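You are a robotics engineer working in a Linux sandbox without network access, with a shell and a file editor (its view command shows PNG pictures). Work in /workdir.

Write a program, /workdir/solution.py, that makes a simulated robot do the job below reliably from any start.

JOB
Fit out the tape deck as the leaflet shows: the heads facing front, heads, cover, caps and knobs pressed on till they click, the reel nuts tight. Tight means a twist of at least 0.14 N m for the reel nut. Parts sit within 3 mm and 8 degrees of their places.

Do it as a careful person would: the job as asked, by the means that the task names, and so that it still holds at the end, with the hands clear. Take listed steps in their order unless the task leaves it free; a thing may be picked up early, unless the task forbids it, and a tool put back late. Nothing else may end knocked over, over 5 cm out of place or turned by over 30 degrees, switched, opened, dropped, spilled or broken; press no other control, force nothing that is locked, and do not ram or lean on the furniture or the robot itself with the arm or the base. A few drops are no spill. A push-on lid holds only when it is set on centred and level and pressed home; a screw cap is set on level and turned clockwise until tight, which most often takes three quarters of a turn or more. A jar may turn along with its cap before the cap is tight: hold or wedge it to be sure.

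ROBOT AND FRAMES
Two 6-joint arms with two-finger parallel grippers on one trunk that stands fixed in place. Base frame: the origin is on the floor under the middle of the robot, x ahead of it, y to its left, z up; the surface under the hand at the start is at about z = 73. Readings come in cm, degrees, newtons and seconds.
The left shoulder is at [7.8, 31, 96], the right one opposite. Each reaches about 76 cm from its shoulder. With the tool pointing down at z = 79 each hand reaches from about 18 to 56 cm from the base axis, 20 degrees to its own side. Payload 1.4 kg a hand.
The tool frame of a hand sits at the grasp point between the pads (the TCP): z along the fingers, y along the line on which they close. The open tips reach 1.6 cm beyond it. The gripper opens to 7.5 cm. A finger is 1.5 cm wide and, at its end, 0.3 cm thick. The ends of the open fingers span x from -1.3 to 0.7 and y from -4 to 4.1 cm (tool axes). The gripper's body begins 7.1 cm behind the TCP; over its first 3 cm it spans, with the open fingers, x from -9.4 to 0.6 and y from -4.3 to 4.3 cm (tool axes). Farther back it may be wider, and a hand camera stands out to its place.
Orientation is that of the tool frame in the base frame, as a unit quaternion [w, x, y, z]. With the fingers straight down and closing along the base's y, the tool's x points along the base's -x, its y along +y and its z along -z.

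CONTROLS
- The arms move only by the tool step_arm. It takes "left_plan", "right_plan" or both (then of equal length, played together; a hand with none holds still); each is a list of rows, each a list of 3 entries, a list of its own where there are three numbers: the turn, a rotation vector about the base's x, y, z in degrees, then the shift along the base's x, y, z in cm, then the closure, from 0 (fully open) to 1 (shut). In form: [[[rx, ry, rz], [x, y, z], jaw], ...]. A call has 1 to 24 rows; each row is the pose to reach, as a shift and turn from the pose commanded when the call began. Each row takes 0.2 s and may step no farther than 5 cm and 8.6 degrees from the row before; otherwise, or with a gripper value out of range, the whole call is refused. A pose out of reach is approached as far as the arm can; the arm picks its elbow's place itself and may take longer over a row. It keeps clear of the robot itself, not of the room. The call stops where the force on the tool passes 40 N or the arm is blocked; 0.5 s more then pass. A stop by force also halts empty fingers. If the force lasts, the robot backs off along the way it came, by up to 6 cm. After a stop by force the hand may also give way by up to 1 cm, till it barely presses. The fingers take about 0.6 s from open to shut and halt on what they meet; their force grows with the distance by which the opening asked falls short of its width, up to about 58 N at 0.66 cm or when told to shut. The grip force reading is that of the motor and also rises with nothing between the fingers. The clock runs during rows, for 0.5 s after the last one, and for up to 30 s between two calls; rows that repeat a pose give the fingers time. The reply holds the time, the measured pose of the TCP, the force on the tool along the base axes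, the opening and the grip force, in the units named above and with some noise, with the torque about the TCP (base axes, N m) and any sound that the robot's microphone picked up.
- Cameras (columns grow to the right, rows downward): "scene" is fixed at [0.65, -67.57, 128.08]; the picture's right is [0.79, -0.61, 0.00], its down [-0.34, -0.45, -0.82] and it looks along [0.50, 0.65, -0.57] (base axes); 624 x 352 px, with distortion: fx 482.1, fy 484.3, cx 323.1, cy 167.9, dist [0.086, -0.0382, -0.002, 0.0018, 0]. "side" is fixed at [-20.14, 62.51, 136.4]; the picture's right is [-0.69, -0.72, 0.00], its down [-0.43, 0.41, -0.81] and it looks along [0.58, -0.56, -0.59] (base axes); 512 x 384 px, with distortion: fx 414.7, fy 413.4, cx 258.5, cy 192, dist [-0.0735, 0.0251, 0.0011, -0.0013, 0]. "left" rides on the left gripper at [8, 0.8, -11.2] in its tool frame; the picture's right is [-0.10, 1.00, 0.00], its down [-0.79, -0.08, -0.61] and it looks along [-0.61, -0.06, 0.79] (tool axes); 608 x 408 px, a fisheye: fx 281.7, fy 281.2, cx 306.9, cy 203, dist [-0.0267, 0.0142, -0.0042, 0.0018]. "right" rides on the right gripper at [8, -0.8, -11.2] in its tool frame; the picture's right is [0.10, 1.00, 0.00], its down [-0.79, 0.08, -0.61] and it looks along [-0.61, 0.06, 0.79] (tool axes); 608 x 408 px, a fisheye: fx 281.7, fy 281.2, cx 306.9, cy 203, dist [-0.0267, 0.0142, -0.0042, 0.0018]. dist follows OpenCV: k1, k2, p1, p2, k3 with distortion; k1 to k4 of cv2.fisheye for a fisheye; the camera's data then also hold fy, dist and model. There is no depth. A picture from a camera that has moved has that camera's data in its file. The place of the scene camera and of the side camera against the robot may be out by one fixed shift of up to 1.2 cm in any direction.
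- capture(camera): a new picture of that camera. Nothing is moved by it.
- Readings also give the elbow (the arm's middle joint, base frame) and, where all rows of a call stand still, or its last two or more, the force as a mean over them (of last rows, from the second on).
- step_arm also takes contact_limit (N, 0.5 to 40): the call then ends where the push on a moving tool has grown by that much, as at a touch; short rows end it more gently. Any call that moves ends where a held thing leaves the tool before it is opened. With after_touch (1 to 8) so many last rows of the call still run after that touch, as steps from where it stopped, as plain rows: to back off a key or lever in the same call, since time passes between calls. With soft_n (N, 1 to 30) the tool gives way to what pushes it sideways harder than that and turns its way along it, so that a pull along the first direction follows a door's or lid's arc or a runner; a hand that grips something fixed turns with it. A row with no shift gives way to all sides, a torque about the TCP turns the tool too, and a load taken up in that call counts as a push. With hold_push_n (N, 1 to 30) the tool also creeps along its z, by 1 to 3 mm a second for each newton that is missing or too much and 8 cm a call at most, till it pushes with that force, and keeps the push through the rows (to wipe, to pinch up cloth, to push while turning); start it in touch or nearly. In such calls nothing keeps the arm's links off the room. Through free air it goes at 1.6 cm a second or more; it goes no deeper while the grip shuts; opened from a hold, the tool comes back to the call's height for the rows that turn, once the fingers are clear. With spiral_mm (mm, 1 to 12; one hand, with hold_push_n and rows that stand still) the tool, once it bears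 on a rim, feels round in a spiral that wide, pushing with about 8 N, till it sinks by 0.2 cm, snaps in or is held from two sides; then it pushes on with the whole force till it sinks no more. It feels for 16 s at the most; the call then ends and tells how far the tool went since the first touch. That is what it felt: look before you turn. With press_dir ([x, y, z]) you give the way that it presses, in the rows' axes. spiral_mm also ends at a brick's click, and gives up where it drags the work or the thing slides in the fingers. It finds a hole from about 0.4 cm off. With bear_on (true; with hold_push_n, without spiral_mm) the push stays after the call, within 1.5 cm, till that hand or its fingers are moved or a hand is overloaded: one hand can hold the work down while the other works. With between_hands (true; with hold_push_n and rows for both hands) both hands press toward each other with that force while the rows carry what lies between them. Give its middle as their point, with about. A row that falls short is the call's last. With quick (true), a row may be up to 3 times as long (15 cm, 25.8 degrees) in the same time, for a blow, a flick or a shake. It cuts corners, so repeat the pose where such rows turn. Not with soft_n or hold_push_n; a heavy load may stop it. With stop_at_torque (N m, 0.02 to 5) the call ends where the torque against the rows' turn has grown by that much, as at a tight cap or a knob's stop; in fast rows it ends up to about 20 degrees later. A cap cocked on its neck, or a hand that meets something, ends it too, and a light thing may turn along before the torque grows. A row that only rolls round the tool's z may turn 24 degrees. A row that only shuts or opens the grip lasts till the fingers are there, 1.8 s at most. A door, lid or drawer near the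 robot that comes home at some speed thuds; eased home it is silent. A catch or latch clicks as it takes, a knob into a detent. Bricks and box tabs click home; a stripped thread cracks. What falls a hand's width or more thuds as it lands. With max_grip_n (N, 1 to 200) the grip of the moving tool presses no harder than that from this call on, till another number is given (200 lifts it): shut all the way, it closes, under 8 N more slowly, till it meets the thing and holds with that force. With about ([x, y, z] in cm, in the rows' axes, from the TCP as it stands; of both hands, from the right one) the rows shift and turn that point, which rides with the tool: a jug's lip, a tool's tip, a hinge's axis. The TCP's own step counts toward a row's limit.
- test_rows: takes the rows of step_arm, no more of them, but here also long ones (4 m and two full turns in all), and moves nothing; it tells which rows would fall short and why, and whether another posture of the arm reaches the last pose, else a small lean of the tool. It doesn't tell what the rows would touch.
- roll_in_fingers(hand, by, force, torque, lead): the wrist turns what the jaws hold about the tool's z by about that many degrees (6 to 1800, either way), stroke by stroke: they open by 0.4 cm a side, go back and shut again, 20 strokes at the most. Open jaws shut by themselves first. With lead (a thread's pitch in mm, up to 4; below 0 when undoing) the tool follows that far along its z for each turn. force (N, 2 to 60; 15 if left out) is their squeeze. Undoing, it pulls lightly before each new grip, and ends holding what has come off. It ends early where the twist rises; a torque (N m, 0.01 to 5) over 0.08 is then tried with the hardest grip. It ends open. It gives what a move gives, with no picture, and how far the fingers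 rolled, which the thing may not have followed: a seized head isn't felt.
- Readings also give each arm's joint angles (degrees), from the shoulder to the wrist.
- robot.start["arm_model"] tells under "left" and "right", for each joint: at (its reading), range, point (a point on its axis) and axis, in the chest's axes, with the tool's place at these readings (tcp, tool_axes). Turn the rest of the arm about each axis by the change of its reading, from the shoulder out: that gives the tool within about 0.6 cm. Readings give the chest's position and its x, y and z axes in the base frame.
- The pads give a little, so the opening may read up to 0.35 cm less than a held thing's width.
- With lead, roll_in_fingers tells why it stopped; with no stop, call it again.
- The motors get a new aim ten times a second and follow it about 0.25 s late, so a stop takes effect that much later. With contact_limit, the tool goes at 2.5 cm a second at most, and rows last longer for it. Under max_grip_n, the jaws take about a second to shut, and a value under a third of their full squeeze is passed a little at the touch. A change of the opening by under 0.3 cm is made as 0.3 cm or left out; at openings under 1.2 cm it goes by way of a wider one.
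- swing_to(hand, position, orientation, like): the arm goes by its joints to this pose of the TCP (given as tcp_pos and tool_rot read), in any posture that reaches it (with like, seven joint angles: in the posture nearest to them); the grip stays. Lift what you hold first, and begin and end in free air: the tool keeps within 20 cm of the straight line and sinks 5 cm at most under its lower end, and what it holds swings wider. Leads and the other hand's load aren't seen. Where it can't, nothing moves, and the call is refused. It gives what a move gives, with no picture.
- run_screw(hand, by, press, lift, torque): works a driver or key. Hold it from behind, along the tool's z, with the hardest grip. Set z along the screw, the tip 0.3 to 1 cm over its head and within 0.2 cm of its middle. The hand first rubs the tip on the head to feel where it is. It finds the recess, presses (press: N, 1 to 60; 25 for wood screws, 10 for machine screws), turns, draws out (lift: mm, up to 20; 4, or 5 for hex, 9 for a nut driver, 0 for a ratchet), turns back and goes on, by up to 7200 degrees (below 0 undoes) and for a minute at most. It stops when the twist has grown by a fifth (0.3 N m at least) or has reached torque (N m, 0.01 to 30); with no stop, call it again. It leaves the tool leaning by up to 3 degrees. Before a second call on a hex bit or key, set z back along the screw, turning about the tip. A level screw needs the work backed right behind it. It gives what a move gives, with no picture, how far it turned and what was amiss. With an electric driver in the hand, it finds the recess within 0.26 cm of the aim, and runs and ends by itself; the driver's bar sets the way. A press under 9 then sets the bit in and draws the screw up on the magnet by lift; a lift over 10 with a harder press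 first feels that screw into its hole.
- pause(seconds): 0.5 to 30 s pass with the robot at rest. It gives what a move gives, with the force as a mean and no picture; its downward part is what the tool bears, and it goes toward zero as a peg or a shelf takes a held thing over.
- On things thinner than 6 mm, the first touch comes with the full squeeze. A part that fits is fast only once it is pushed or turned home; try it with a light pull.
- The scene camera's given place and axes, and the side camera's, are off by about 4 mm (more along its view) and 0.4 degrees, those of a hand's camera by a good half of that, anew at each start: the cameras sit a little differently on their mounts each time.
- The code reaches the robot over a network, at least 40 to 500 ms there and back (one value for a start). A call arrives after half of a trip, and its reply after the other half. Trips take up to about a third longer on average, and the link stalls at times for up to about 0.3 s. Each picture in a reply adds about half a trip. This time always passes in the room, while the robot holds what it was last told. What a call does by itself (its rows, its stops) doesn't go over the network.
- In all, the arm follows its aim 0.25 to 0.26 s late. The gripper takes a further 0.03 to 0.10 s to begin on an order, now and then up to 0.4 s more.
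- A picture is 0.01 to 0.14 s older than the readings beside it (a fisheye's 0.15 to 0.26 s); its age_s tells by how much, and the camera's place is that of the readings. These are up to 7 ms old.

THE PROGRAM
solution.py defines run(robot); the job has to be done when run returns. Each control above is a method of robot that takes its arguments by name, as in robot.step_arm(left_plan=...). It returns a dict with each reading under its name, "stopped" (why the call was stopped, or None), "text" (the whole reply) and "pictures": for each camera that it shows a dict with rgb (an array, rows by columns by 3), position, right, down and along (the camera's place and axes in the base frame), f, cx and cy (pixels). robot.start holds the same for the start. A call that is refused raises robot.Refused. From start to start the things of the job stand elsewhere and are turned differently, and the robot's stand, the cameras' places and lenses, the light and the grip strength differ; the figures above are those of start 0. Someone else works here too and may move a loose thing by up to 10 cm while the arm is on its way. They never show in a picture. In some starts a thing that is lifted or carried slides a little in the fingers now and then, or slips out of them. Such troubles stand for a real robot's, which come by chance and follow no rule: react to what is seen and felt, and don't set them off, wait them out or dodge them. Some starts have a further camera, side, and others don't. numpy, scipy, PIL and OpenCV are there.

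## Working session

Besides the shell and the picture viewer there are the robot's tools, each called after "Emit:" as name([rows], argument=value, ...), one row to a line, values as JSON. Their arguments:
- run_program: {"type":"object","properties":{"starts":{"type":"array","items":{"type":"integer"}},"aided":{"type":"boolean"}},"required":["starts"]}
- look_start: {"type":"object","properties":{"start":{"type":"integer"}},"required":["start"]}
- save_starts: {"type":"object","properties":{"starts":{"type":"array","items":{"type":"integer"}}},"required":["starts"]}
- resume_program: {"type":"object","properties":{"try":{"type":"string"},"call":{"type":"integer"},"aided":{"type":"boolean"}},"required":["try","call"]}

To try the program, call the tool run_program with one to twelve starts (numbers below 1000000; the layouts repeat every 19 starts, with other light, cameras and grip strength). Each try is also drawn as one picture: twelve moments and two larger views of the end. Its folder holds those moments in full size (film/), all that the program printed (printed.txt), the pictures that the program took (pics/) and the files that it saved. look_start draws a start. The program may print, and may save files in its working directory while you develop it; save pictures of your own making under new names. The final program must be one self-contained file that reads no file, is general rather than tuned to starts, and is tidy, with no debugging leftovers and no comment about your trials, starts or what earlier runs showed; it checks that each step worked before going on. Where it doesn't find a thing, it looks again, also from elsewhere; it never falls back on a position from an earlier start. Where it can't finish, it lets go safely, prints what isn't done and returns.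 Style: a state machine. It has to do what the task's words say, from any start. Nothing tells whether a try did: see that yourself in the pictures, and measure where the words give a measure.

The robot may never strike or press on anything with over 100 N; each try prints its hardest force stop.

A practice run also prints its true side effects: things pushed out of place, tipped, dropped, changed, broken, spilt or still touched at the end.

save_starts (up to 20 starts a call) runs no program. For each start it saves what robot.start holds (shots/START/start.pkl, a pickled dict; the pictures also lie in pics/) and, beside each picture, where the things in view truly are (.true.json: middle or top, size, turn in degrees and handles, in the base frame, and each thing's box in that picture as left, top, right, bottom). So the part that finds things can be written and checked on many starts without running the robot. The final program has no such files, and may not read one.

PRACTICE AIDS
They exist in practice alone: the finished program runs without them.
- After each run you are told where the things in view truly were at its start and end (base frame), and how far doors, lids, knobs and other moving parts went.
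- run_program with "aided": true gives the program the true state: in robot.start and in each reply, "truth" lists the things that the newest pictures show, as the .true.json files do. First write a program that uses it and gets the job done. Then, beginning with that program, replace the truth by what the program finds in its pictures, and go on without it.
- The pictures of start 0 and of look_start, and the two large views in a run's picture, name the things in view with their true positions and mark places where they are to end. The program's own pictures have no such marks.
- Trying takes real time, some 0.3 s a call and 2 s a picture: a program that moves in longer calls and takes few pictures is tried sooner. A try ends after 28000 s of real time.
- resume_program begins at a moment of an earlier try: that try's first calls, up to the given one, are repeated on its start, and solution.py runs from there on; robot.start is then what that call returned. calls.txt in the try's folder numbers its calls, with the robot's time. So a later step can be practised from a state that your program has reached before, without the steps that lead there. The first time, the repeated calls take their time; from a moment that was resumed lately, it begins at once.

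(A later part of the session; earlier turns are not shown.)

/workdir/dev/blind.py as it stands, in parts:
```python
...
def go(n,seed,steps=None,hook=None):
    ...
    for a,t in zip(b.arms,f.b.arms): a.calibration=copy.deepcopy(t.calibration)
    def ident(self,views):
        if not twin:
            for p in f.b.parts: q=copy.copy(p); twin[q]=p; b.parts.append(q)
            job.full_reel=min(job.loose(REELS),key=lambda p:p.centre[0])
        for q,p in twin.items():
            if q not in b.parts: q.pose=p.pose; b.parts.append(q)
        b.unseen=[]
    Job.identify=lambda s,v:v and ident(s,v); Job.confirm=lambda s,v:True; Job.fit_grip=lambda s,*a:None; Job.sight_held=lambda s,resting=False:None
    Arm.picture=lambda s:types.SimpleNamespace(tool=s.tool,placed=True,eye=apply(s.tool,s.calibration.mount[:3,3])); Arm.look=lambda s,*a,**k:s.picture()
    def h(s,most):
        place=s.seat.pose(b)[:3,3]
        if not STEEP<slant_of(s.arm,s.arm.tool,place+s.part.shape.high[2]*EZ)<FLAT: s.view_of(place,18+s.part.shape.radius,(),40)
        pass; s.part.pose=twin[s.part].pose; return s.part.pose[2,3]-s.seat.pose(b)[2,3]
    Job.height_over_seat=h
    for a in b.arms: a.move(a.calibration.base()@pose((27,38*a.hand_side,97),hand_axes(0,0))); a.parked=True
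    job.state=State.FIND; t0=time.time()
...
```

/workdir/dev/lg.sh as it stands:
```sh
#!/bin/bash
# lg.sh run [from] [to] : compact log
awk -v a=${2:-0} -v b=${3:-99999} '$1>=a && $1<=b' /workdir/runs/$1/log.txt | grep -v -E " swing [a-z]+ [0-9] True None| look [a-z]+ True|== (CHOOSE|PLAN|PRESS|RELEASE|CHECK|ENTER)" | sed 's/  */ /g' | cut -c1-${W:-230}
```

```bash
cd /workdir/dev; sed -i 's/Job.identify=lambda s,v:v and ident(s,v);/Job.identify=lambda s,v:v and ident(s,v); Job.face=lambda *a:None;/' blind.py; (timeout 300 python blind.py 's[:1]' 1 11 12 > /tmp/a.txt & timeout 300 python blind.py 's[:1]' 1 13 9 > /tmp/b.txt; wait); cat /tmp/a.txt /tmp/b.txt; grep -E "dip|swept|righted" ../runs/blind11/log.txt | head -12
```

```text
11 The tape deck is fitted out.
   robot 112 real 6 
   plan play head 11.00 ((left 2.61 h77 t10 c0.2 [-35.  -8.] h120 t10 c0.3 [ 14. -11.]) (right 1.97 h30 t-50 c0.7 [ 14. -11.] h180 t40 c0.0 )) 
   plan play head 6.70 ((right 1.97 h30 t-50 c0.7 [ 14. -11.] h180 t40 c0.0 )) 
   FAKE TOUCH right deck -0.29 
   FAKE TOUCH right deck -0.18 
   FAKE TOUCH right deck -0.23 
   FAKE TOUCH left deck -0.29 
   FAKE TOUCH left erase head -0.27 
   FAKE TOUCH left erase head -0.20 
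   FAKE TOUCH left deck -0.14 
   FAKE TOUCH left deck -0.20
12 The tape deck is fitted out.
   robot 116 real 11 
   plan play head 12.80 ((left 1.97 h91 t-10 c1.0 [-35. -12.] h150 t-10 c0.0 [3. 3.]) (right 1.97 h150 t70 c0.1 [3. 3.] h-94 t-20 c0.3 )) 
   plan play head 7.40 ((right 1.97 h150 t70 c0.1 [3. 3.] h-94 t-20 c0.3 )) 
   FAKE TOUCH right deck -0.13 
   FAKE TOUCH right deck -0.15 
   FAKE TOUCH right deck -0.13 
   FAKE TOUCH left deck -0.21 
   FAKE TOUCH left deck -0.25 
   FAKE TOUCH left deck -0.25 
   FAKE TOUCH left deck -0.12 
   FAKE TOUCH left deck -0.18 
   FAKE TOUCH left deck -0.28
13 The tape deck is fitted out.
   robot 111 real 7 
   plan record head 11.60 ((left 2.61 h137 t0 c0.8 [-26. -12.] h120 t0 c0.0 [ 14. -11.]) (right 1.97 h30 t-50 c0.6 [ 14. -11.] h180 t40 c0.0 )) 
   FAKE TOUCH right deck -0.29 
   FAKE TOUCH right deck -0.20 
   FAKE TOUCH right deck -0.26 
   FAKE TOUCH right deck -0.27 
   FAKE TOUCH right deck -0.18 
   FAKE TOUCH right deck -0.26 
   FAKE TOUCH left deck -0.15 
   FAKE TOUCH left deck -0.22 
   FAKE TOUCH left deck -0.29 
   FAKE TOUCH left deck -0.14 
   FAKE TOUCH left deck -0.19
9 The tape deck is fitted out.
   robot 153 real 12 
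   plan erase head 16.90 ((left 1.97 h6 t40 c0.5 [-26. -11.] h120 t40 c0.1 [-14.   1.]) (left 2.61 h30 t40 c0.0 [-14.   1.] h90 t40 c0.0 [-13.   2.]) (left 1.97 h180 t-50 c0 
   plan erase head 11.70 ((left 2.61 h30 t40 c0.0 [-14.   1.] h90 t40 c0.0 [-13.   2.]) (left 1.97 h180 t-50 c0.2 [-13.   2.] h-0 t40 c0.0 )) 
   plan erase head 7.10 ((left 1.97 h180 t-50 c0.2 [-13.   2.] h-0 t40 c0.0 )) 
   FAKE TOUCH left deck -0.29 
   FAKE TOUCH left deck -0.29 
   FAKE TOUCH left deck -0.18 
   FAKE TOUCH left deck -0.26 
   FAKE TOUCH left erase head -0.16 
   FAKE TOUCH left deck -0.26 
   FAKE TOUCH left deck -0.20
   dip 0.11 (-1 -1) [13.0 -6.5 .00]
   swept [-.13 -1.3 -.03] [.00 .00 .00]
   righted [.78 -.63 .65] [-1.5 -1.9 -.31] [.00 .00 .00] 
   dip 0.16 (1 -1) [13.0 6.5 .00]
   swept [1.5 -1.4 -.06] [.00 .00 .00]
   righted [.78 -.63 -.00] [-1.5 -1.9 -.31] [.00 .00 .00] snap
   dip -0.01 (1 1) [-13.0 6.5 .00]
   swept [.81 .70 .15] [.00 .00 .00]
   righted [-.16 -.40 .20] [-.93 .39 .01] [.00 .00 .00] 
   dip 0.30 (-1 -1) [13.0 -6.5 .00]
   swept [-1.1 -1.3 .07] [.00 .00 .00]
   righted [-.20 -.39 .20] [-.92 .48 .01] [.00 .00 .00] 
```

Emit:
run_program(starts=[1007,1008,1009,1011,1015,1017,1018,1019,1020,1022,1024,1025], aided=true)

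```text
start 1007: the program ran to its end; ended at 285 s after 201 calls; force stops 0; side effects: transport play is still touched; picture: runs/019_start1007/film.png
truly, at the start (base frame, cm): tape deck middle [44.4, 7.7, 78.7], turned -90.0 degrees; reel table middle [54.4, 31.2, 74.7], turned -90.0 degrees; full tape reel middle [52.4, 43.2, 77.7], turned -90.0 degrees; reel table middle [45.9, -20.8, 74.7], turned 85.0 degrees; empty tape reel middle [52.4, -27.8, 77.7], turned -90.0 degrees; guide roller middle [47.4, 35.3, 74.7], turned 56.0 degrees; guide roller middle [27.7, -22.9, 74.2], turned -114.0 degrees; pinch roller middle [53.2, -15.5, 74.7], turned 0.0 degrees; capstan sleeve middle [38.7, -16.6, 75.0], turned 85.0 degrees; reel nut middle [46.9, 30.5, 74.7], turned -90.0 degrees; reel nut middle [46.9, -15.1, 74.7], turned -90.0 degrees; roller cap middle [39.9, 35.7, 74.7], turned -90.0 degrees; roller cap middle [33.7, -14.5, 74.7], turned -90.0 degrees; roller cap middle [33.7, -20.3, 74.7], turned -90.0 degrees; control knob middle [39.9, 41.5, 74.7], turned -90.0 degrees; control knob middle [39.9, 47.3, 74.7], turned -90.0 degrees
truly, at the end (base frame, cm): tape deck middle [44.4, 7.7, 78.7], turned -90.0 degrees; reel table middle [54.4, 31.2, 74.7], turned -90.0 degrees; full tape reel middle [52.4, 43.2, 77.7], turned -90.0 degrees; reel table middle [45.9, -20.8, 74.7], turned 85.0 degrees; empty tape reel middle [52.4, -27.8, 77.7], turned -90.0 degrees; guide roller middle [47.4, 35.3, 74.7], turned 56.0 degrees; guide roller middle [27.7, -22.9, 74.2], turned -113.0 degrees; pinch roller middle [53.2, -15.5, 74.7], turned 0.0 degrees; capstan sleeve middle [38.7, -16.6, 75.0], turned 85.0 degrees; reel nut middle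 [46.9, 30.5, 74.7], turned -90.0 degrees; reel nut middle [46.9, -15.1, 74.7], turned -90.0 degrees; roller cap middle [39.9, 35.7, 74.7], turned -90.0 degrees; roller cap middle [33.7, -14.5, 74.7], turned -90.0 degrees; roller cap middle [33.7, -20.3, 74.7], turned -90.0 degrees; control knob middle [39.9, 41.5, 74.7], turned -90.0 degrees; control knob middle [39.9, 47.3, 74.7], turned -90.0 degrees
Traceback (most recent call last):
  File "/workdir/dev/runner.py", line 50, in main
    try: job.run()
         ~~~~~~~^^
  File "/workdir/src/j_job.py", line 72, in run
    self.state = getattr(self, self.state.value)()
                 ~~~~~~~~~~~~~~~~~~~~~~~~~~~~~~~^^
  File "/workdir/dev/runner.py", line 47, in g
    return f(self,*a)
  File "/workdir/src/j_job.py", line 490, in enter
    entered = self.sweep(around) if self.part.shape is HEAD else self.peck(around)
              ~~~~~~~~~~^^^^^^^^
  File "solution.py", line 18, in sw
    if self.attempts>=20 or 'snap' in arm.sounds and self.__dict__.setdefault('snaps',[]).append(1) is None and len(self.snaps)>2: raise SystemError('done')
                                                                                                                                   ^^^^^^^^^^^^^^^^^^^^^^^^^
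SystemError: done
real 882 cpu 33 calls 201

start 1008: the program ran to its end; ended at 311 s after 188 calls; force stops 0; side effects: transport play is still touched; picture: runs/019_start1008/film.png
truly, at the start (base frame, cm): tape deck middle [49.4, 7.7, 78.7], turned -90.0 degrees; reel table middle [59.6, 34.5, 74.7], turned 7.0 degrees; full tape reel middle [57.4, 43.2, 77.7], turned -90.0 degrees; reel table middle [44.7, -23.7, 74.7], turned 119.0 degrees; empty tape reel middle [57.4, -27.8, 77.7], turned -90.0 degrees; guide roller middle [31.6, 46.0, 73.8], turned 113.0 degrees; guide roller middle [37.2, -37.8, 73.8], turned 51.0 degrees; pinch roller middle [45.6, -15.4, 74.7], turned 78.0 degrees; capstan sleeve middle [34.6, -15.0, 75.0], turned 58.0 degrees; reel nut middle [51.9, 30.5, 74.7], turned -90.0 degrees; reel nut middle [51.9, -15.1, 74.7], turned -90.0 degrees; roller cap middle [43.6, 35.1, 74.7], turned -89.0 degrees; roller cap middle [38.7, -14.5, 74.7], turned -90.0 degrees; roller cap middle [38.7, -20.3, 74.7], turned -90.0 degrees; control knob middle [43.1, 39.9, 74.7], turned 141.0 degrees; control knob middle [44.9, 47.3, 74.7], turned -90.0 degrees
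truly, at the end (base frame, cm): tape deck middle [49.4, 7.7, 78.7], turned -90.0 degrees; reel table middle [59.6, 34.5, 74.7], turned 7.0 degrees; full tape reel middle [57.4, 43.2, 77.7], turned -90.0 degrees; reel table middle [44.7, -23.7, 74.7], turned 119.0 degrees; empty tape reel middle [57.4, -27.8, 77.7], turned -90.0 degrees; guide roller middle [31.6, 46.0, 73.8], turned 113.0 degrees; guide roller middle [37.2, -37.8, 73.8], turned 51.0 degrees; pinch roller middle [45.6, -15.4, 74.7], turned 78.0 degrees; capstan sleeve middle [34.6, -15.0, 75.0], turned 58.0 degrees; reel nut middle [51.9, 30.5, 74.7], turned -90.0 degrees; reel nut middle [51.9, -15.1, 74.7], turned -90.0 degrees; roller cap middle [43.6, 35.1, 74.7], turned -89.0 degrees; roller cap middle [38.7, -14.5, 74.7], turned -90.0 degrees; roller cap middle [38.7, -20.3, 74.7], turned -90.0 degrees; control knob middle [43.1, 39.9, 74.7], turned 141.0 degrees; control knob middle [44.9, 47.3, 74.7], turned -90.0 degrees
Traceback (most recent call last):
  File "/workdir/dev/runner.py", line 50, in main
    try: job.run()
         ~~~~~~~^^
  File "/workdir/src/j_job.py", line 72, in run
    self.state = getattr(self, self.state.value)()
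                 ~~~~~~~~~~~~~~~~~~~~~~~~~~~~~~~^^
  File "/workdir/dev/runner.py", line 47, in g
    return f(self,*a)
  File "/workdir/src/j_job.py", line 490, in enter
    entered = self.sweep(around) if self.part.shape is HEAD else self.peck(around)
              ~~~~~~~~~~^^^^^^^^
  File "solution.py", line 18, in sw
    if self.attempts>=20 or 'snap' in arm.sounds and self.__dict__.setdefault('snaps',[]).append(1) is None and len(self.snaps)>2: raise SystemError('done')
                                                                                                                                   ^^^^^^^^^^^^^^^^^^^^^^^^^
SystemError: done
real 882 cpu 20 calls 188

start 1009: the program ran to its end; ended at 297 s after 205 calls; force stops 0; side effects: transport erase is still touched; picture: runs/019_start1009/film.png
truly, at the start (base frame, cm): tape deck middle [44.4, 7.7, 78.7], turned -90.0 degrees; reel table middle [54.0, 32.0, 74.7], turned -156.0 degrees; full tape reel middle [52.4, 43.2, 77.7], turned -90.0 degrees; reel table middle [57.4, -19.3, 74.7], turned 85.0 degrees; empty tape reel middle [52.4, -27.8, 77.7], turned -90.0 degrees; guide roller middle [27.4, 33.6, 73.8], turned -35.0 degrees; guide roller middle [39.9, -14.5, 74.7], turned -90.0 degrees; pinch roller middle [36.6, -25.2, 74.7], turned 24.0 degrees; capstan sleeve middle [44.9, -22.5, 75.0], turned -52.0 degrees; reel nut middle [47.3, 31.8, 74.7], turned 13.0 degrees; reel nut middle [46.9, -15.1, 74.7], turned -90.0 degrees; roller cap middle [38.1, 37.0, 74.7], turned -124.0 degrees; roller cap middle [34.2, -13.4, 74.7], turned 46.0 degrees; roller cap middle [33.7, -20.3, 74.7], turned -90.0 degrees; control knob middle [39.9, 41.5, 74.7], turned -90.0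 degrees; control knob middle [39.9, 47.3, 74.7], turned -90.0 degrees
truly, at the end (base frame, cm): tape deck middle [44.4, 7.8, 78.7], turned -90.0 degrees; reel table middle [54.0, 32.0, 74.7], turned -156.0 degrees; full tape reel middle [52.4, 43.2, 77.7], turned -90.0 degrees; reel table middle [57.4, -19.3, 74.7], turned 85.0 degrees; empty tape reel middle [52.4, -27.8, 77.7], turned -90.0 degrees; guide roller middle [27.4, 33.6, 73.8], turned -35.0 degrees; guide roller middle [39.9, -14.5, 74.7], turned -90.0 degrees; pinch roller middle [36.6, -25.2, 74.7], turned 24.0 degrees; capstan sleeve middle [44.9, -22.5, 75.0], turned -52.0 degrees; reel nut middle [47.3, 31.8, 74.7], turned 13.0 degrees; reel nut middle [46.9, -15.1, 74.7], turned -90.0 degrees; roller cap middle [38.1, 37.0, 74.7], turned -124.0 degrees; roller cap middle [34.2, -13.4, 74.7], turned 46.0 degrees; roller cap middle [33.7, -20.3, 74.7], turned -90.0 degrees; control knob middle [39.9, 41.5, 74.7], turned -90.0 degrees; control knob middle [39.9, 47.3, 74.7], turned -90.0 degrees
Traceback (most recent call last):
  File "/workdir/dev/runner.py", line 50, in main
    try: job.run()
         ~~~~~~~^^
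  File "/workdir/src/j_job.py", line 72, in run
    self.state = getattr(self, self.state.value)()
                 ~~~~~~~~~~~~~~~~~~~~~~~~~~~~~~~^^
  File "/workdir/dev/runner.py", line 47, in g
    return f(self,*a)
  File "/workdir/src/j_job.py", line 490, in enter
    entered = self.sweep(around) if self.part.shape is HEAD else self.peck(around)
              ~~~~~~~~~~^^^^^^^^
  File "solution.py", line 18, in sw
    if self.attempts>=20 or 'snap' in arm.sounds and self.__dict__.setdefault('snaps',[]).append(1) is None and len(self.snaps)>2: raise SystemError('done')
                                                                                                                                   ^^^^^^^^^^^^^^^^^^^^^^^^^
SystemError: done
real 886 cpu 53 calls 205

start 1011: the program ran to its end; ended at 282 s after 192 calls; force stops 0; side effects: transport play is still touched; picture: runs/019_start1011/film.png
truly, at the start (base frame, cm): tape deck middle [54.4, 7.7, 78.7], turned -90.0 degrees; reel table middle [66.5, 33.9, 74.7], turned 166.0 degrees; full tape reel middle [62.4, 43.2, 77.7], turned -90.0 degrees; reel table middle [64.4, -15.8, 74.7], turned -90.0 degrees; empty tape reel middle [62.4, -27.8, 77.7], turned -90.0 degrees; guide roller middle [49.9, 29.9, 74.7], turned -90.0 degrees; guide roller middle [49.9, -14.5, 74.7], turned -90.0 degrees; pinch roller middle [38.1, -19.6, 74.4], turned 102.0 degrees; capstan sleeve middle [54.0, -23.6, 75.0], turned -140.0 degrees; reel nut middle [55.4, 31.1, 74.7], turned 66.0 degrees; reel nut middle [56.9, -15.1, 74.7], turned -90.0 degrees; roller cap middle [48.7, 37.0, 74.7], turned -49.0 degrees; roller cap middle [43.7, -14.5, 74.7], turned -90.0 degrees; roller cap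 middle [45.3, -21.6, 74.7], turned 142.0 degrees; control knob middle [49.9, 41.5, 74.7], turned -90.0 degrees; control knob middle [49.9, 47.3, 74.7], turned -90.0 degrees
truly, at the end (base frame, cm): tape deck middle [54.4, 7.7, 78.7], turned -90.0 degrees; reel table middle [66.5, 33.9, 74.7], turned 166.0 degrees; full tape reel middle [62.4, 43.2, 77.7], turned -90.0 degrees; reel table middle [64.4, -15.8, 74.7], turned -90.0 degrees; empty tape reel middle [62.4, -27.8, 77.7], turned -90.0 degrees; guide roller middle [49.9, 29.9, 74.7], turned -90.0 degrees; guide roller middle [49.9, -14.5, 74.7], turned -90.0 degrees; pinch roller middle [38.1, -19.6, 74.4], turned 103.0 degrees; capstan sleeve middle [54.0, -23.6, 75.0], turned -140.0 degrees; reel nut middle [55.4, 31.1, 74.7], turned 66.0 degrees; reel nut middle [56.9, -15.1, 74.7], turned -90.0 degrees; roller cap middle [48.7, 37.0, 74.7], turned -49.0 degrees; roller cap middle [43.7, -14.5, 74.7], turned -90.0 degrees; roller cap middle [45.3, -21.6, 74.7], turned 142.0 degrees; control knob middle [49.9, 41.5, 74.7], turned -90.0 degrees; control knob middle [49.9, 47.3, 74.7], turned -90.0 degrees
Traceback (most recent call last):
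  File "/workdir/dev/runner.py", line 50, in main
    try: job.run()
         ~~~~~~~^^
  File "/workdir/src/j_job.py", line 72, in run
    self.state = getattr(self, self.state.value)()
                 ~~~~~~~~~~~~~~~~~~~~~~~~~~~~~~~^^
  File "/workdir/dev/runner.py", line 47, in g
    return f(self,*a)
  File "/workdir/src/j_job.py", line 490, in enter
    entered = self.sweep(around) if self.part.shape is HEAD else self.peck(around)
              ~~~~~~~~~~^^^^^^^^
  File "solution.py", line 18, in sw
    if self.attempts>=20 or 'snap' in arm.sounds and self.__dict__.setdefault('snaps',[]).append(1) is None and len(self.snaps)>2: raise SystemError('done')
                                                                                                                                   ^^^^^^^^^^^^^^^^^^^^^^^^^
SystemError: done
real 857 cpu 23 calls 192

start 1015: the program ran to its end; ended at 332 s after 188 calls; force stops 0; side effects: transport play is still touched; picture: runs/019_start1015/film.png
truly, at the start (base frame, cm): tape deck middle [38.9, 6.6, 78.7], turned 1.0 degrees; reel table middle [51.1, 28.6, 74.7], turned -130.0 degrees; full tape reel middle [47.4, 43.2, 77.7], turned -90.0 degrees; reel table middle [49.4, -15.8, 74.7], turned -90.0 degrees; empty tape reel middle [47.4, -27.8, 77.7], turned -90.0 degrees; guide roller middle [40.4, 49.7, 74.7], turned -15.0 degrees; guide roller middle [33.0, -13.6, 74.7], turned -129.0 degrees; pinch roller middle [39.3, -27.4, 74.7], turned -84.0 degrees; capstan sleeve middle [43.6, -21.6, 75.0], turned -174.0 degrees; reel nut middle [41.0, 29.0, 74.7], turned 17.0 degrees; reel nut middle [41.9, -15.1, 74.7], turned -90.0 degrees; roller cap middle [34.9, 35.7, 74.7], turned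 -90.0 degrees; roller cap middle [28.7, -14.5, 74.7], turned -90.0 degrees; roller cap middle [27.6, -19.5, 74.7], turned 71.0 degrees; control knob middle [34.9, 41.5, 74.7], turned -90.0 degrees; control knob middle [34.9, 47.3, 74.7], turned -90.0 degrees
truly, at the end (base frame, cm): tape deck middle [38.9, 6.6, 78.7], turned 1.0 degrees; reel table middle [51.1, 28.6, 74.7], turned -131.0 degrees; full tape reel middle [47.4, 43.2, 77.7], turned -90.0 degrees; reel table middle [49.4, -15.8, 74.7], turned -90.0 degrees; empty tape reel middle [47.4, -27.8, 77.7], turned -90.0 degrees; guide roller middle [40.4, 49.7, 74.7], turned -15.0 degrees; guide roller middle [33.0, -13.6, 74.7], turned -129.0 degrees; pinch roller middle [39.3, -27.4, 74.7], turned -84.0 degrees; capstan sleeve middle [43.6, -21.6, 75.0], turned -174.0 degrees; reel nut middle [41.0, 29.0, 74.7], turned 16.0 degrees; reel nut middle [41.9, -15.1, 74.7], turned -90.0 degrees; roller cap middle [34.9, 35.7, 74.7], turned -90.0 degrees; roller cap middle [28.7, -14.5, 74.7], turned -90.0 degrees; roller cap middle [27.6, -19.5, 74.7], turned 71.0 degrees; control knob middle [34.9, 41.5, 74.7], turned -90.0 degrees; control knob middle [34.9, 47.3, 74.7], turned -90.0 degrees
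Traceback (most recent call last):
  File "/workdir/dev/runner.py", line 50, in main
    try: job.run()
         ~~~~~~~^^
  File "/workdir/src/j_job.py", line 72, in run
    self.state = getattr(self, self.state.value)()
                 ~~~~~~~~~~~~~~~~~~~~~~~~~~~~~~~^^
  File "/workdir/dev/runner.py", line 47, in g
    return f(self,*a)
  File "/workdir/src/j_job.py", line 490, in enter
    entered = self.sweep(around) if self.part.shape is HEAD else self.peck(around)
              ~~~~~~~~~~^^^^^^^^
  File "solution.py", line 18, in sw
    if self.attempts>=20 or 'snap' in arm.sounds and self.__dict__.setdefault('snaps',[]).append(1) is None and len(self.snaps)>2: raise SystemError('done')
                                                                                                                                   ^^^^^^^^^^^^^^^^^^^^^^^^^
SystemError: done
real 951 cpu 23 calls 188

start 1017: the program ran to its end; ended at 337 s after 187 calls; force stops 0; side effects: transport play is still touched; picture: runs/019_start1017/film.png
truly, at the start (base frame, cm): tape deck middle [47.4, -1.8, 78.7], turned -90.0 degrees; reel table middle [57.6, 21.6, 74.7], turned -90.0 degrees; full tape reel middle [55.7, 33.7, 77.7], turned -90.0 degrees; reel table middle [59.7, -28.6, 74.7], turned -168.0 degrees; empty tape reel middle [55.1, -37.3, 77.7], turned -90.0 degrees; guide roller middle [47.0, 33.9, 74.7], turned 9.0 degrees; guide roller middle [45.4, -48.3, 73.8], turned -134.0 degrees; pinch roller middle [37.5, -37.1, 74.7], turned -22.0 degrees; capstan sleeve middle [45.9, -28.4, 75.0], turned 81.0 degrees; reel nut middle [50.1, 21.0, 74.7], turned -90.0 degrees; reel nut middle [49.6, -25.9, 74.7], turned -178.0 degrees; roller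 cap middle [43.1, 26.3, 74.7], turned -90.0 degrees; roller cap middle [36.5, -23.9, 74.7], turned -90.0 degrees; roller cap middle [37.5, -31.5, 74.7], turned -146.0 degrees; control knob middle [41.2, 33.7, 74.7], turned 98.0 degrees; control knob middle [41.5, 39.4, 74.7], turned 104.0 degrees
truly, at the end (base frame, cm): tape deck middle [47.4, -1.8, 78.7], turned -90.0 degrees; reel table middle [57.6, 21.6, 74.7], turned -90.0 degrees; full tape reel middle [55.7, 33.7, 77.7], turned -90.0 degrees; reel table middle [59.7, -28.6, 74.7], turned -168.0 degrees; empty tape reel middle [55.1, -37.3, 77.7], turned -90.0 degrees; guide roller middle [47.0, 33.9, 74.7], turned 9.0 degrees; guide roller middle [45.4, -48.3, 73.8], turned -134.0 degrees; pinch roller middle [37.5, -37.1, 74.7], turned -22.0 degrees; capstan sleeve middle [45.9, -28.4, 75.0], turned 81.0 degrees; reel nut middle [50.1, 21.0, 74.7], turned -90.0 degrees; reel nut middle [49.6, -25.9, 74.7], turned -178.0 degrees; roller cap middle [43.1, 26.3, 74.7], turned -90.0 degrees; roller cap middle [36.5, -23.9, 74.7], turned -90.0 degrees; roller cap middle [37.6, -31.5, 74.7], turned -146.0 degrees; control knob middle [41.2, 33.7, 74.7], turned 98.0 degrees; control knob middle [41.5, 39.4, 74.7], turned 104.0 degrees
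Traceback (most recent call last):
  File "/workdir/dev/runner.py", line 50, in main
    try: job.run()
         ~~~~~~~^^
  File "/workdir/src/j_job.py", line 72, in run
    self.state = getattr(self, self.state.value)()
                 ~~~~~~~~~~~~~~~~~~~~~~~~~~~~~~~^^
  File "/workdir/dev/runner.py", line 47, in g
    return f(self,*a)
  File "/workdir/src/j_job.py", line 490, in enter
    entered = self.sweep(around) if self.part.shape is HEAD else self.peck(around)
              ~~~~~~~~~~^^^^^^^^
  File "solution.py", line 18, in sw
    if self.attempts>=20 or 'snap' in arm.sounds and self.__dict__.setdefault('snaps',[]).append(1) is None and len(self.snaps)>2: raise SystemError('done')
                                                                                                                                   ^^^^^^^^^^^^^^^^^^^^^^^^^
SystemError: done
real 982 cpu 22 calls 187

start 1018: the program ran to its end; ended at 291 s after 200 calls; force stops 0; side effects: transport play is still touched; picture: runs/019_start1018/film.png
truly, at the start (base frame, cm): tape deck middle [49.4, 12.7, 78.7], turned -90.0 degrees; reel table middle [59.4, 36.2, 74.7], turned -90.0 degrees; full tape reel middle [57.4, 48.2, 77.7], turned -90.0 degrees; reel table middle [59.4, -10.8, 74.7], turned -90.0 degrees; empty tape reel middle [57.4, -22.8, 77.7], turned -90.0 degrees; guide roller middle [49.6, 46.3, 74.7], turned 174.0 degrees; guide roller middle [33.0, -2.4, 74.3], turned -148.0 degrees; pinch roller middle [49.6, -18.2, 74.7], turned -176.0 degrees; capstan sleeve middle [35.4, -19.2, 75.0], turned 119.0 degrees; reel nut middle [50.2, 34.4, 74.7], turned -61.0 degrees; reel nut middle [50.6, -11.9, 74.7], turned -97.0 degrees; roller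 cap middle [44.9, 40.7, 74.7], turned -90.0 degrees; roller cap middle [38.7, -9.5, 74.7], turned -90.0 degrees; roller cap middle [39.6, -16.3, 74.7], turned 38.0 degrees; control knob middle [44.9, 46.5, 74.7], turned -90.0 degrees; control knob middle [45.8, 51.7, 74.7], turned -59.0 degrees
truly, at the end (base frame, cm): tape deck middle [49.4, 12.8, 78.7], turned -90.0 degrees; reel table middle [59.4, 36.3, 74.7], turned -90.0 degrees; full tape reel middle [57.4, 48.3, 77.7], turned -90.0 degrees; reel table middle [59.4, -10.7, 74.7], turned -90.0 degrees; empty tape reel middle [57.4, -22.7, 77.7], turned -90.0 degrees; guide roller middle [49.6, 46.4, 74.7], turned 174.0 degrees; guide roller middle [33.0, -2.3, 74.3], turned -150.0 degrees; pinch roller middle [49.6, -18.1, 74.7], turned -176.0 degrees; capstan sleeve middle [35.4, -19.1, 75.0], turned 119.0 degrees; reel nut middle [50.2, 34.5, 74.7], turned -61.0 degrees; reel nut middle [50.6, -11.8, 74.7], turned -97.0 degrees; roller cap middle [44.9, 40.8, 74.7], turned -90.0 degrees; roller cap middle [38.7, -9.4, 74.7], turned -90.0 degrees; roller cap middle [39.6, -16.2, 74.7], turned 38.0 degrees; control knob middle [44.9, 46.6, 74.7], turned -90.0 degrees; control knob middle [45.8, 51.8, 74.7], turned -59.0 degrees
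Traceback (most recent call last):
  File "/workdir/dev/runner.py", line 50, in main
    try: job.run()
         ~~~~~~~^^
  File "/workdir/src/j_job.py", line 72, in run
    self.state = getattr(self, self.state.value)()
                 ~~~~~~~~~~~~~~~~~~~~~~~~~~~~~~~^^
  File "/workdir/dev/runner.py", line 47, in g
    return f(self,*a)
  File "/workdir/src/j_job.py", line 490, in enter
    entered = self.sweep(around) if self.part.shape is HEAD else self.peck(around)
              ~~~~~~~~~~^^^^^^^^
  File "solution.py", line 18, in sw
    if self.attempts>=20 or 'snap' in arm.sounds and self.__dict__.setdefault('snaps',[]).append(1) is None and len(self.snaps)>2: raise SystemError('done')
                                                                                                                                   ^^^^^^^^^^^^^^^^^^^^^^^^^
SystemError: done
real 927 cpu 30 calls 200

start 1019: the program ran to its end; ended at 312 s after 206 calls; force stops 0; side effects: transport play is still touched; picture: runs/019_start1019/film.png
truly, at the start (base frame, cm): tape deck middle [38.8, 0.5, 78.7], turned 176.0 degrees; reel table middle [51.2, 22.1, 74.7], turned 112.0 degrees; full tape reel middle [47.4, 38.2, 77.7], turned -90.0 degrees; reel table middle [50.8, -23.9, 74.7], turned -74.0 degrees; empty tape reel middle [47.4, -32.8, 77.7], turned -90.0 degrees; guide roller middle [27.8, 48.6, 73.8], turned 92.0 degrees; guide roller middle [39.7, -43.1, 73.8], turned -99.0 degrees; pinch roller middle [36.6, -24.7, 74.7], turned 102.0 degrees; capstan sleeve middle [26.5, -33.9, 75.0], turned -85.0 degrees; reel nut middle [41.9, 25.5, 74.7], turned -90.0 degrees; reel nut middle [41.9, -20.1, 74.7], turned -90.0 degrees; roller cap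 middle [34.9, 30.7, 74.7], turned -90.0 degrees; roller cap middle [28.7, -19.5, 74.7], turned -90.0 degrees; roller cap middle [27.6, -26.6, 74.7], turned 151.0 degrees; control knob middle [34.9, 36.5, 74.7], turned -90.0 degrees; control knob middle [33.8, 43.7, 74.7], turned 53.0 degrees
truly, at the end (base frame, cm): tape deck middle [38.8, 0.5, 78.7], turned 176.0 degrees; reel table middle [51.2, 22.1, 74.7], turned 112.0 degrees; full tape reel middle [47.4, 38.2, 77.7], turned -90.0 degrees; reel table middle [50.8, -23.9, 74.7], turned -74.0 degrees; empty tape reel middle [47.4, -32.8, 77.7], turned -90.0 degrees; guide roller middle [27.8, 48.6, 73.8], turned 92.0 degrees; guide roller middle [39.7, -43.1, 73.8], turned -99.0 degrees; pinch roller middle [36.6, -24.7, 74.7], turned 102.0 degrees; capstan sleeve middle [26.5, -33.9, 75.0], turned -85.0 degrees; reel nut middle [41.9, 25.5, 74.7], turned -90.0 degrees; reel nut middle [41.9, -20.1, 74.7], turned -90.0 degrees; roller cap middle [34.9, 30.7, 74.7], turned -90.0 degrees; roller cap middle [28.7, -19.5, 74.7], turned -90.0 degrees; roller cap middle [27.6, -26.6, 74.7], turned 151.0 degrees; control knob middle [34.9, 36.5, 74.7], turned -90.0 degrees; control knob middle [33.8, 43.7, 74.7], turned 53.0 degrees
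Traceback (most recent call last):
  File "/workdir/dev/runner.py", line 50, in main
    try: job.run()
         ~~~~~~~^^
  File "/workdir/src/j_job.py", line 72, in run
    self.state = getattr(self, self.state.value)()
                 ~~~~~~~~~~~~~~~~~~~~~~~~~~~~~~~^^
  File "/workdir/dev/runner.py", line 47, in g
    return f(self,*a)
  File "/workdir/src/j_job.py", line 490, in enter
    entered = self.sweep(around) if self.part.shape is HEAD else self.peck(around)
              ~~~~~~~~~~^^^^^^^^
  File "solution.py", line 18, in sw
    if self.attempts>=20 or 'snap' in arm.sounds and self.__dict__.setdefault('snaps',[]).append(1) is None and len(self.snaps)>2: raise SystemError('done')
                                                                                                                                   ^^^^^^^^^^^^^^^^^^^^^^^^^
SystemError: done
real 893 cpu 31 calls 206

start 1020: the program ran to its end; ended at 333 s after 202 calls; force stops 0; side effects: transport record is still touched; picture: runs/019_start1020/film.png
truly, at the start (base frame, cm): tape deck middle [44.4, 7.7, 78.7], turned -90.0 degrees; reel table middle [52.9, 33.5, 74.7], turned -35.0 degrees; full tape reel middle [52.4, 43.2, 77.7], turned -90.0 degrees; reel table middle [39.6, -19.7, 74.7], turned 29.0 degrees; empty tape reel middle [52.4, -27.8, 77.7], turned -90.0 degrees; guide roller middle [29.1, 53.3, 73.8], turned 0.0 degrees; guide roller middle [27.8, -2.6, 74.2], turned -82.0 degrees; pinch roller middle [48.9, -36.2, 74.4], turned 100.0 degrees; capstan sleeve middle [29.6, -17.6, 75.0], turned 88.0 degrees; reel nut middle [46.9, -15.1, 74.7], turned -90.0 degrees; roller cap middle [39.9, 35.7, 74.7], turned -90.0 degrees; roller cap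 middle [33.7, -14.5, 74.7], turned -90.0 degrees; roller cap middle [33.4, -21.3, 74.7], turned 15.0 degrees; control knob middle [39.9, 41.5, 74.7], turned -90.0 degrees; control knob middle [39.9, 47.3, 74.7], turned -90.0 degrees; control knob middle [33.7, 47.3, 74.7], turned -90.0 degrees
truly, at the end (base frame, cm): tape deck middle [44.4, 7.8, 78.7], turned -90.0 degrees; reel table middle [52.9, 33.6, 74.7], turned -35.0 degrees; full tape reel middle [52.4, 43.3, 77.7], turned -90.0 degrees; reel table middle [39.6, -19.6, 74.7], turned 29.0 degrees; empty tape reel middle [52.4, -27.7, 77.7], turned -90.0 degrees; guide roller middle [29.1, 53.3, 73.8], turned 0.0 degrees; guide roller middle [27.8, -2.6, 74.2], turned -81.0 degrees; pinch roller middle [48.9, -36.2, 74.3], turned 101.0 degrees; capstan sleeve middle [29.6, -17.5, 75.0], turned 88.0 degrees; reel nut middle [46.0, 28.6, 74.7], turned 95.0 degrees; reel nut middle [46.9, -15.0, 74.7], turned -90.0 degrees; roller cap middle [39.9, 35.8, 74.7], turned -90.0 degrees; roller cap middle [33.7, -14.4, 74.7], turned -90.0 degrees; roller cap middle [33.4, -21.2, 74.7], turned 15.0 degrees; control knob middle [39.9, 41.6, 74.7], turned -90.0 degrees; control knob middle [39.9, 47.4, 74.7], turned -90.0 degrees
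Traceback (most recent call last):
  File "/workdir/dev/runner.py", line 50, in main
    try: job.run()
         ~~~~~~~^^
  File "/workdir/src/j_job.py", line 72, in run
    self.state = getattr(self, self.state.value)()
                 ~~~~~~~~~~~~~~~~~~~~~~~~~~~~~~~^^
  File "/workdir/dev/runner.py", line 47, in g
    return f(self,*a)
  File "/workdir/src/j_job.py", line 490, in enter
    entered = self.sweep(around) if self.part.shape is HEAD else self.peck(around)
              ~~~~~~~~~~^^^^^^^^
  File "solution.py", line 18, in sw
    if self.attempts>=20 or 'snap' in arm.sounds and self.__dict__.setdefault('snaps',[]).append(1) is None and len(self.snaps)>2: raise SystemError('done')
                                                                                                                                   ^^^^^^^^^^^^^^^^^^^^^^^^^
SystemError: done
real 907 cpu 34 calls 202

start 1022: the program ran to its end; ended at 258 s after 187 calls; force stops 0; side effects: transport play is still touched; picture: runs/019_start1022/film.png
truly, at the start (base frame, cm): tape deck middle [54.4, 12.7, 78.7], turned -90.0 degrees; reel table middle [64.4, 36.2, 74.7], turned -90.0 degrees; full tape reel middle [62.4, 48.2, 77.7], turned -90.0 degrees; reel table middle [63.6, -11.4, 74.7], turned 78.0 degrees; empty tape reel middle [62.4, -22.8, 77.7], turned -90.0 degrees; guide roller middle [36.8, 46.3, 73.8], turned 100.0 degrees; guide roller middle [37.1, -8.3, 73.8], turned -174.0 degrees; pinch roller middle [46.5, -20.2, 74.7], turned 166.0 degrees; capstan sleeve middle [53.0, -22.1, 75.0], turned -138.0 degrees; reel nut middle [56.9, 35.5, 74.7], turned -90.0 degrees; reel nut middle [56.9, -10.1, 74.7], turned -90.0 degrees; roller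 cap middle [49.9, 40.7, 74.7], turned -90.0 degrees; roller cap middle [43.7, -9.5, 74.7], turned -90.0 degrees; roller cap middle [43.7, -15.3, 74.7], turned -90.0 degrees; control knob middle [49.9, 46.5, 74.7], turned -90.0 degrees; control knob middle [49.9, 52.3, 74.7], turned -90.0 degrees
truly, at the end (base frame, cm): tape deck middle [54.4, 12.7, 78.7], turned -90.0 degrees; reel table middle [64.4, 36.2, 74.7], turned -90.0 degrees; full tape reel middle [62.4, 48.2, 77.7], turned -90.0 degrees; reel table middle [63.6, -11.4, 74.7], turned 78.0 degrees; empty tape reel middle [62.4, -22.8, 77.7], turned -90.0 degrees; guide roller middle [36.8, 46.3, 73.8], turned 100.0 degrees; guide roller middle [37.1, -8.3, 73.8], turned -174.0 degrees; pinch roller middle [46.5, -20.2, 74.7], turned 166.0 degrees; capstan sleeve middle [53.0, -22.1, 75.0], turned -138.0 degrees; reel nut middle [56.9, 35.5, 74.7], turned -90.0 degrees; reel nut middle [56.9, -10.1, 74.7], turned -90.0 degrees; roller cap middle [49.9, 40.7, 74.7], turned -90.0 degrees; roller cap middle [43.7, -9.5, 74.7], turned -90.0 degrees; roller cap middle [43.7, -15.3, 74.7], turned -90.0 degrees; control knob middle [49.9, 46.5, 74.7], turned -90.0 degrees; control knob middle [49.9, 52.3, 74.7], turned -90.0 degrees
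Traceback (most recent call last):
  File "/workdir/dev/runner.py", line 50, in main
    try: job.run()
         ~~~~~~~^^
  File "/workdir/src/j_job.py", line 72, in run
    self.state = getattr(self, self.state.value)()
                 ~~~~~~~~~~~~~~~~~~~~~~~~~~~~~~~^^
  File "/workdir/dev/runner.py", line 47, in g
    return f(self,*a)
  File "/workdir/src/j_job.py", line 490, in enter
    entered = self.sweep(around) if self.part.shape is HEAD else self.peck(around)
              ~~~~~~~~~~^^^^^^^^
  File "solution.py", line 18, in sw
    if self.attempts>=20 or 'snap' in arm.sounds and self.__dict__.setdefault('snaps',[]).append(1) is None and len(self.snaps)>2: raise SystemError('done')
                                                                                                                                   ^^^^^^^^^^^^^^^^^^^^^^^^^
SystemError: done
real 786 cpu 20 calls 187

start 1024: the program ran to its end; ended at 341 s after 201 calls; force stops 0; side effects: transport play is still touched; picture: runs/019_start1024/film.png
truly, at the start (base frame, cm): tape deck middle [59.4, 2.7, 78.7], turned -90.0 degrees; reel table middle [70.2, 28.6, 74.7], turned 179.0 degrees; full tape reel middle [67.4, 38.2, 77.7], turned -90.0 degrees; reel table middle [69.4, -20.8, 74.7], turned -90.0 degrees; empty tape reel middle [67.4, -32.8, 77.7], turned -90.0 degrees; guide roller middle [43.0, 43.0, 74.3], turned -156.0 degrees; guide roller middle [41.6, -27.8, 73.8], turned 172.0 degrees; pinch roller middle [49.3, -31.1, 74.7], turned 58.0 degrees; capstan sleeve middle [44.6, -21.1, 75.0], turned -30.0 degrees; reel nut middle [61.9, 25.5, 74.7], turned -90.0 degrees; reel nut middle [60.0, -22.0, 74.7], turned 61.0 degrees; roller cap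 middle [54.9, 30.7, 74.7], turned -90.0 degrees; roller cap middle [48.7, -19.5, 74.7], turned -90.0 degrees; roller cap middle [48.7, -25.3, 74.7], turned -90.0 degrees; control knob middle [54.9, 36.5, 74.7], turned -90.0 degrees; control knob middle [54.9, 42.3, 74.7], turned -90.0 degrees
truly, at the end (base frame, cm): tape deck middle [59.5, 2.7, 78.7], turned -90.0 degrees; reel table middle [70.3, 28.6, 74.7], turned 179.0 degrees; full tape reel middle [67.4, 38.2, 77.7], turned -90.0 degrees; reel table middle [69.5, -20.8, 74.7], turned -90.0 degrees; empty tape reel middle [67.5, -32.8, 77.7], turned -90.0 degrees; guide roller middle [42.9, 43.0, 74.2], turned -155.0 degrees; guide roller middle [41.6, -27.8, 73.8], turned 172.0 degrees; pinch roller middle [49.4, -31.1, 74.7], turned 58.0 degrees; capstan sleeve middle [44.7, -21.1, 75.0], turned -30.0 degrees; reel nut middle [62.0, 25.5, 74.7], turned -90.0 degrees; reel nut middle [60.1, -22.0, 74.7], turned 61.0 degrees; roller cap middle [54.8, 22.5, 74.7], turned -80.0 degrees; roller cap middle [48.8, -19.5, 74.7], turned -90.0 degrees; roller cap middle [48.8, -25.3, 74.7], turned -90.0 degrees; control knob middle [54.9, 36.5, 74.7], turned -90.0 degrees; control knob middle [54.9, 42.3, 74.7], turned -90.0 degrees
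Traceback (most recent call last):
  File "/workdir/dev/runner.py", line 50, in main
    try: job.run()
         ~~~~~~~^^
  File "/workdir/src/j_job.py", line 72, in run
    self.state = getattr(self, self.state.value)()
                 ~~~~~~~~~~~~~~~~~~~~~~~~~~~~~~~^^
  File "/workdir/dev/runner.py", line 47, in g
    return f(self,*a)
  File "/workdir/src/j_job.py", line 490, in enter
    entered = self.sweep(around) if self.part.shape is HEAD else self.peck(around)
              ~~~~~~~~~~^^^^^^^^
  File "solution.py", line 18, in sw
    if self.attempts>=20 or 'snap' in arm.sounds and self.__dict__.setdefault('snaps',[]).append(1) is None and len(self.snaps)>2: raise SystemError('done')
                                                                                                                                   ^^^^^^^^^^^^^^^^^^^^^^^^^
SystemError: done
real 997 cpu 29 calls 201

start 1025: the program ran to its end; ended at 500 s after 375 calls; force stops 7, the hardest at 45 N; side effects: transport play is still touched; picture: runs/019_start1025/film.png
truly, at the start (base frame, cm): tape deck middle [49.4, 12.7, 78.7], turned -90.0 degrees; reel table middle [59.4, 36.2, 74.7], turned -90.0 degrees; full tape reel middle [57.4, 48.2, 77.7], turned -90.0 degrees; reel table middle [59.8, -12.9, 74.7], turned 26.0 degrees; empty tape reel middle [57.4, -22.8, 77.7], turned -90.0 degrees; guide roller middle [32.0, 52.6, 74.1], turned 95.0 degrees; guide roller middle [31.7, -30.0, 73.8], turned -128.0 degrees; pinch roller middle [57.7, -31.3, 74.3], turned -108.0 degrees; capstan sleeve middle [52.6, -31.3, 74.1], turned 59.0 degrees; reel nut middle [53.5, 35.9, 74.7], turned 1.0 degrees; reel nut middle [52.4, -11.3, 74.7], turned 166.0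 degrees; roller cap middle [44.9, 40.7, 74.7], turned -90.0 degrees; roller cap middle [38.7, -9.5, 74.7], turned -90.0 degrees; roller cap middle [38.7, -15.3, 74.7], turned -90.0 degrees; control knob middle [44.9, 46.5, 74.7], turned -90.0 degrees; control knob middle [44.9, 52.3, 74.7], turned -90.0 degrees
truly, at the end (base frame, cm): tape deck middle [49.4, 12.7, 78.7], turned -90.0 degrees; reel table middle [59.4, 36.2, 74.7], turned -90.0 degrees; full tape reel middle [57.4, 48.2, 77.7], turned -90.0 degrees; reel table middle [59.8, -12.9, 74.7], turned 26.0 degrees; empty tape reel middle [57.4, -22.8, 77.7], turned -90.0 degrees; guide roller middle [32.0, 52.6, 74.1], turned 95.0 degrees; guide roller middle [31.7, -30.0, 73.8], turned -128.0 degrees; pinch roller middle [57.7, -31.3, 74.3], turned -106.0 degrees; capstan sleeve middle [52.6, -31.3, 74.1], turned 59.0 degrees; reel nut middle [53.5, 35.9, 74.7], turned 1.0 degrees; reel nut middle [52.4, -11.3, 74.7], turned 166.0 degrees; roller cap middle [44.9, 40.7, 74.7], turned -90.0 degrees; roller cap middle [38.7, -9.5, 74.7], turned -90.0 degrees; roller cap middle [38.7, -15.3, 74.7], turned -90.0 degrees; control knob middle [44.9, 46.5, 74.7], turned -90.0 degrees; control knob middle [44.9, 52.3, 74.7], turned -90.0 degrees
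Traceback (most recent call last):
  File "/workdir/dev/runner.py", line 50, in main
    try: job.run()
         ~~~~~~~^^
  File "/workdir/src/j_job.py", line 72, in run
    self.state = getattr(self, self.state.value)()
                 ~~~~~~~~~~~~~~~~~~~~~~~~~~~~~~~^^
  File "/workdir/dev/runner.py", line 47, in g
    return f(self,*a)
  File "/workdir/src/j_job.py", line 490, in enter
    entered = self.sweep(around) if self.part.shape is HEAD else self.peck(around)
              ~~~~~~~~~~^^^^^^^^
  File "solution.py", line 18, in sw
    if self.attempts>=20 or 'snap' in arm.sounds and self.__dict__.setdefault('snaps',[]).append(1) is None and len(self.snaps)>2: raise SystemError('done')
                                                                                                                                   ^^^^^^^^^^^^^^^^^^^^^^^^^
SystemError: done
real 1309 cpu 43 calls 375
```

```bash
cd /workdir; W=200 dev/lg.sh 019_start1007 28 60
```

```text
 30 found ((reel [35.4 8.0 3.8] 1.55 0) (reel [-35.5 8.0 3.8] 1.42 0) (cover [40.1 -8.0 1.6] 1.23 0) (reel table [-23.5 10.0 .80] 1.44 0) (reel table [28.5 1.5 .80] 1.13 0) (reel nut [-22.8 2.5 .85] 1
 30 doubtful ((guide roller [30.5 -16.6 .35] 0.87 28) (guide roller [16.1 -11.0 6.2] 0.51 90) (record head [-25.2 -9.9 .98] 0.90 90))
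 34 closer record head 0.88 [-25.2 -9.9 .98] 90.00
 39 closer guide roller 0.99 [30.6 -16.6 .35] 27.92
 39 holder (([-28.0 -10.7 .50] 1.33))
 39 wall 3.45 0
 39 tape (([35.4 8.0 3.8] 0.02) ([-35.5 8.0 3.8] 0.22))
 39 plan play head 3.10 ((left 1.96 h90 t-0 c0.0 [-34. -11.] h90 t-0 c0.2 ))
 39 == PICK play head t 70.70
 43 track [-.02 .01 -.01] [.00 .00 -.69] 1.08
 45 down [.13 -.06 -.20] [-.02 -3.4 1.3] None
 47 shut 1.89 1.96 [-.07 .06 -.12]
 48 grip [-.00 .01 .00] -0.00 [.49]
 51 grip [-.00 -.00 .01] 0.15 [.55]
 51 variant 0
 51 dip 0.06 (-1 1) [-7.0 -3.5 .00]
 54 start [.45 -.38 1.0]
 55 swept [-.25 .17 .53] [5.8 3.8 2.4]
 56 righted [.03 -.10 .32] [-.33 -.53 -.25] [-4.0 -4.5 6.9] 
 57 truth ()
 59 grip [-.00 -.00 .01] 0.14 [.56]
 59 variant 1
 59 dip 0.06 (-1 -1) [13.0 -6.5 .00]
```

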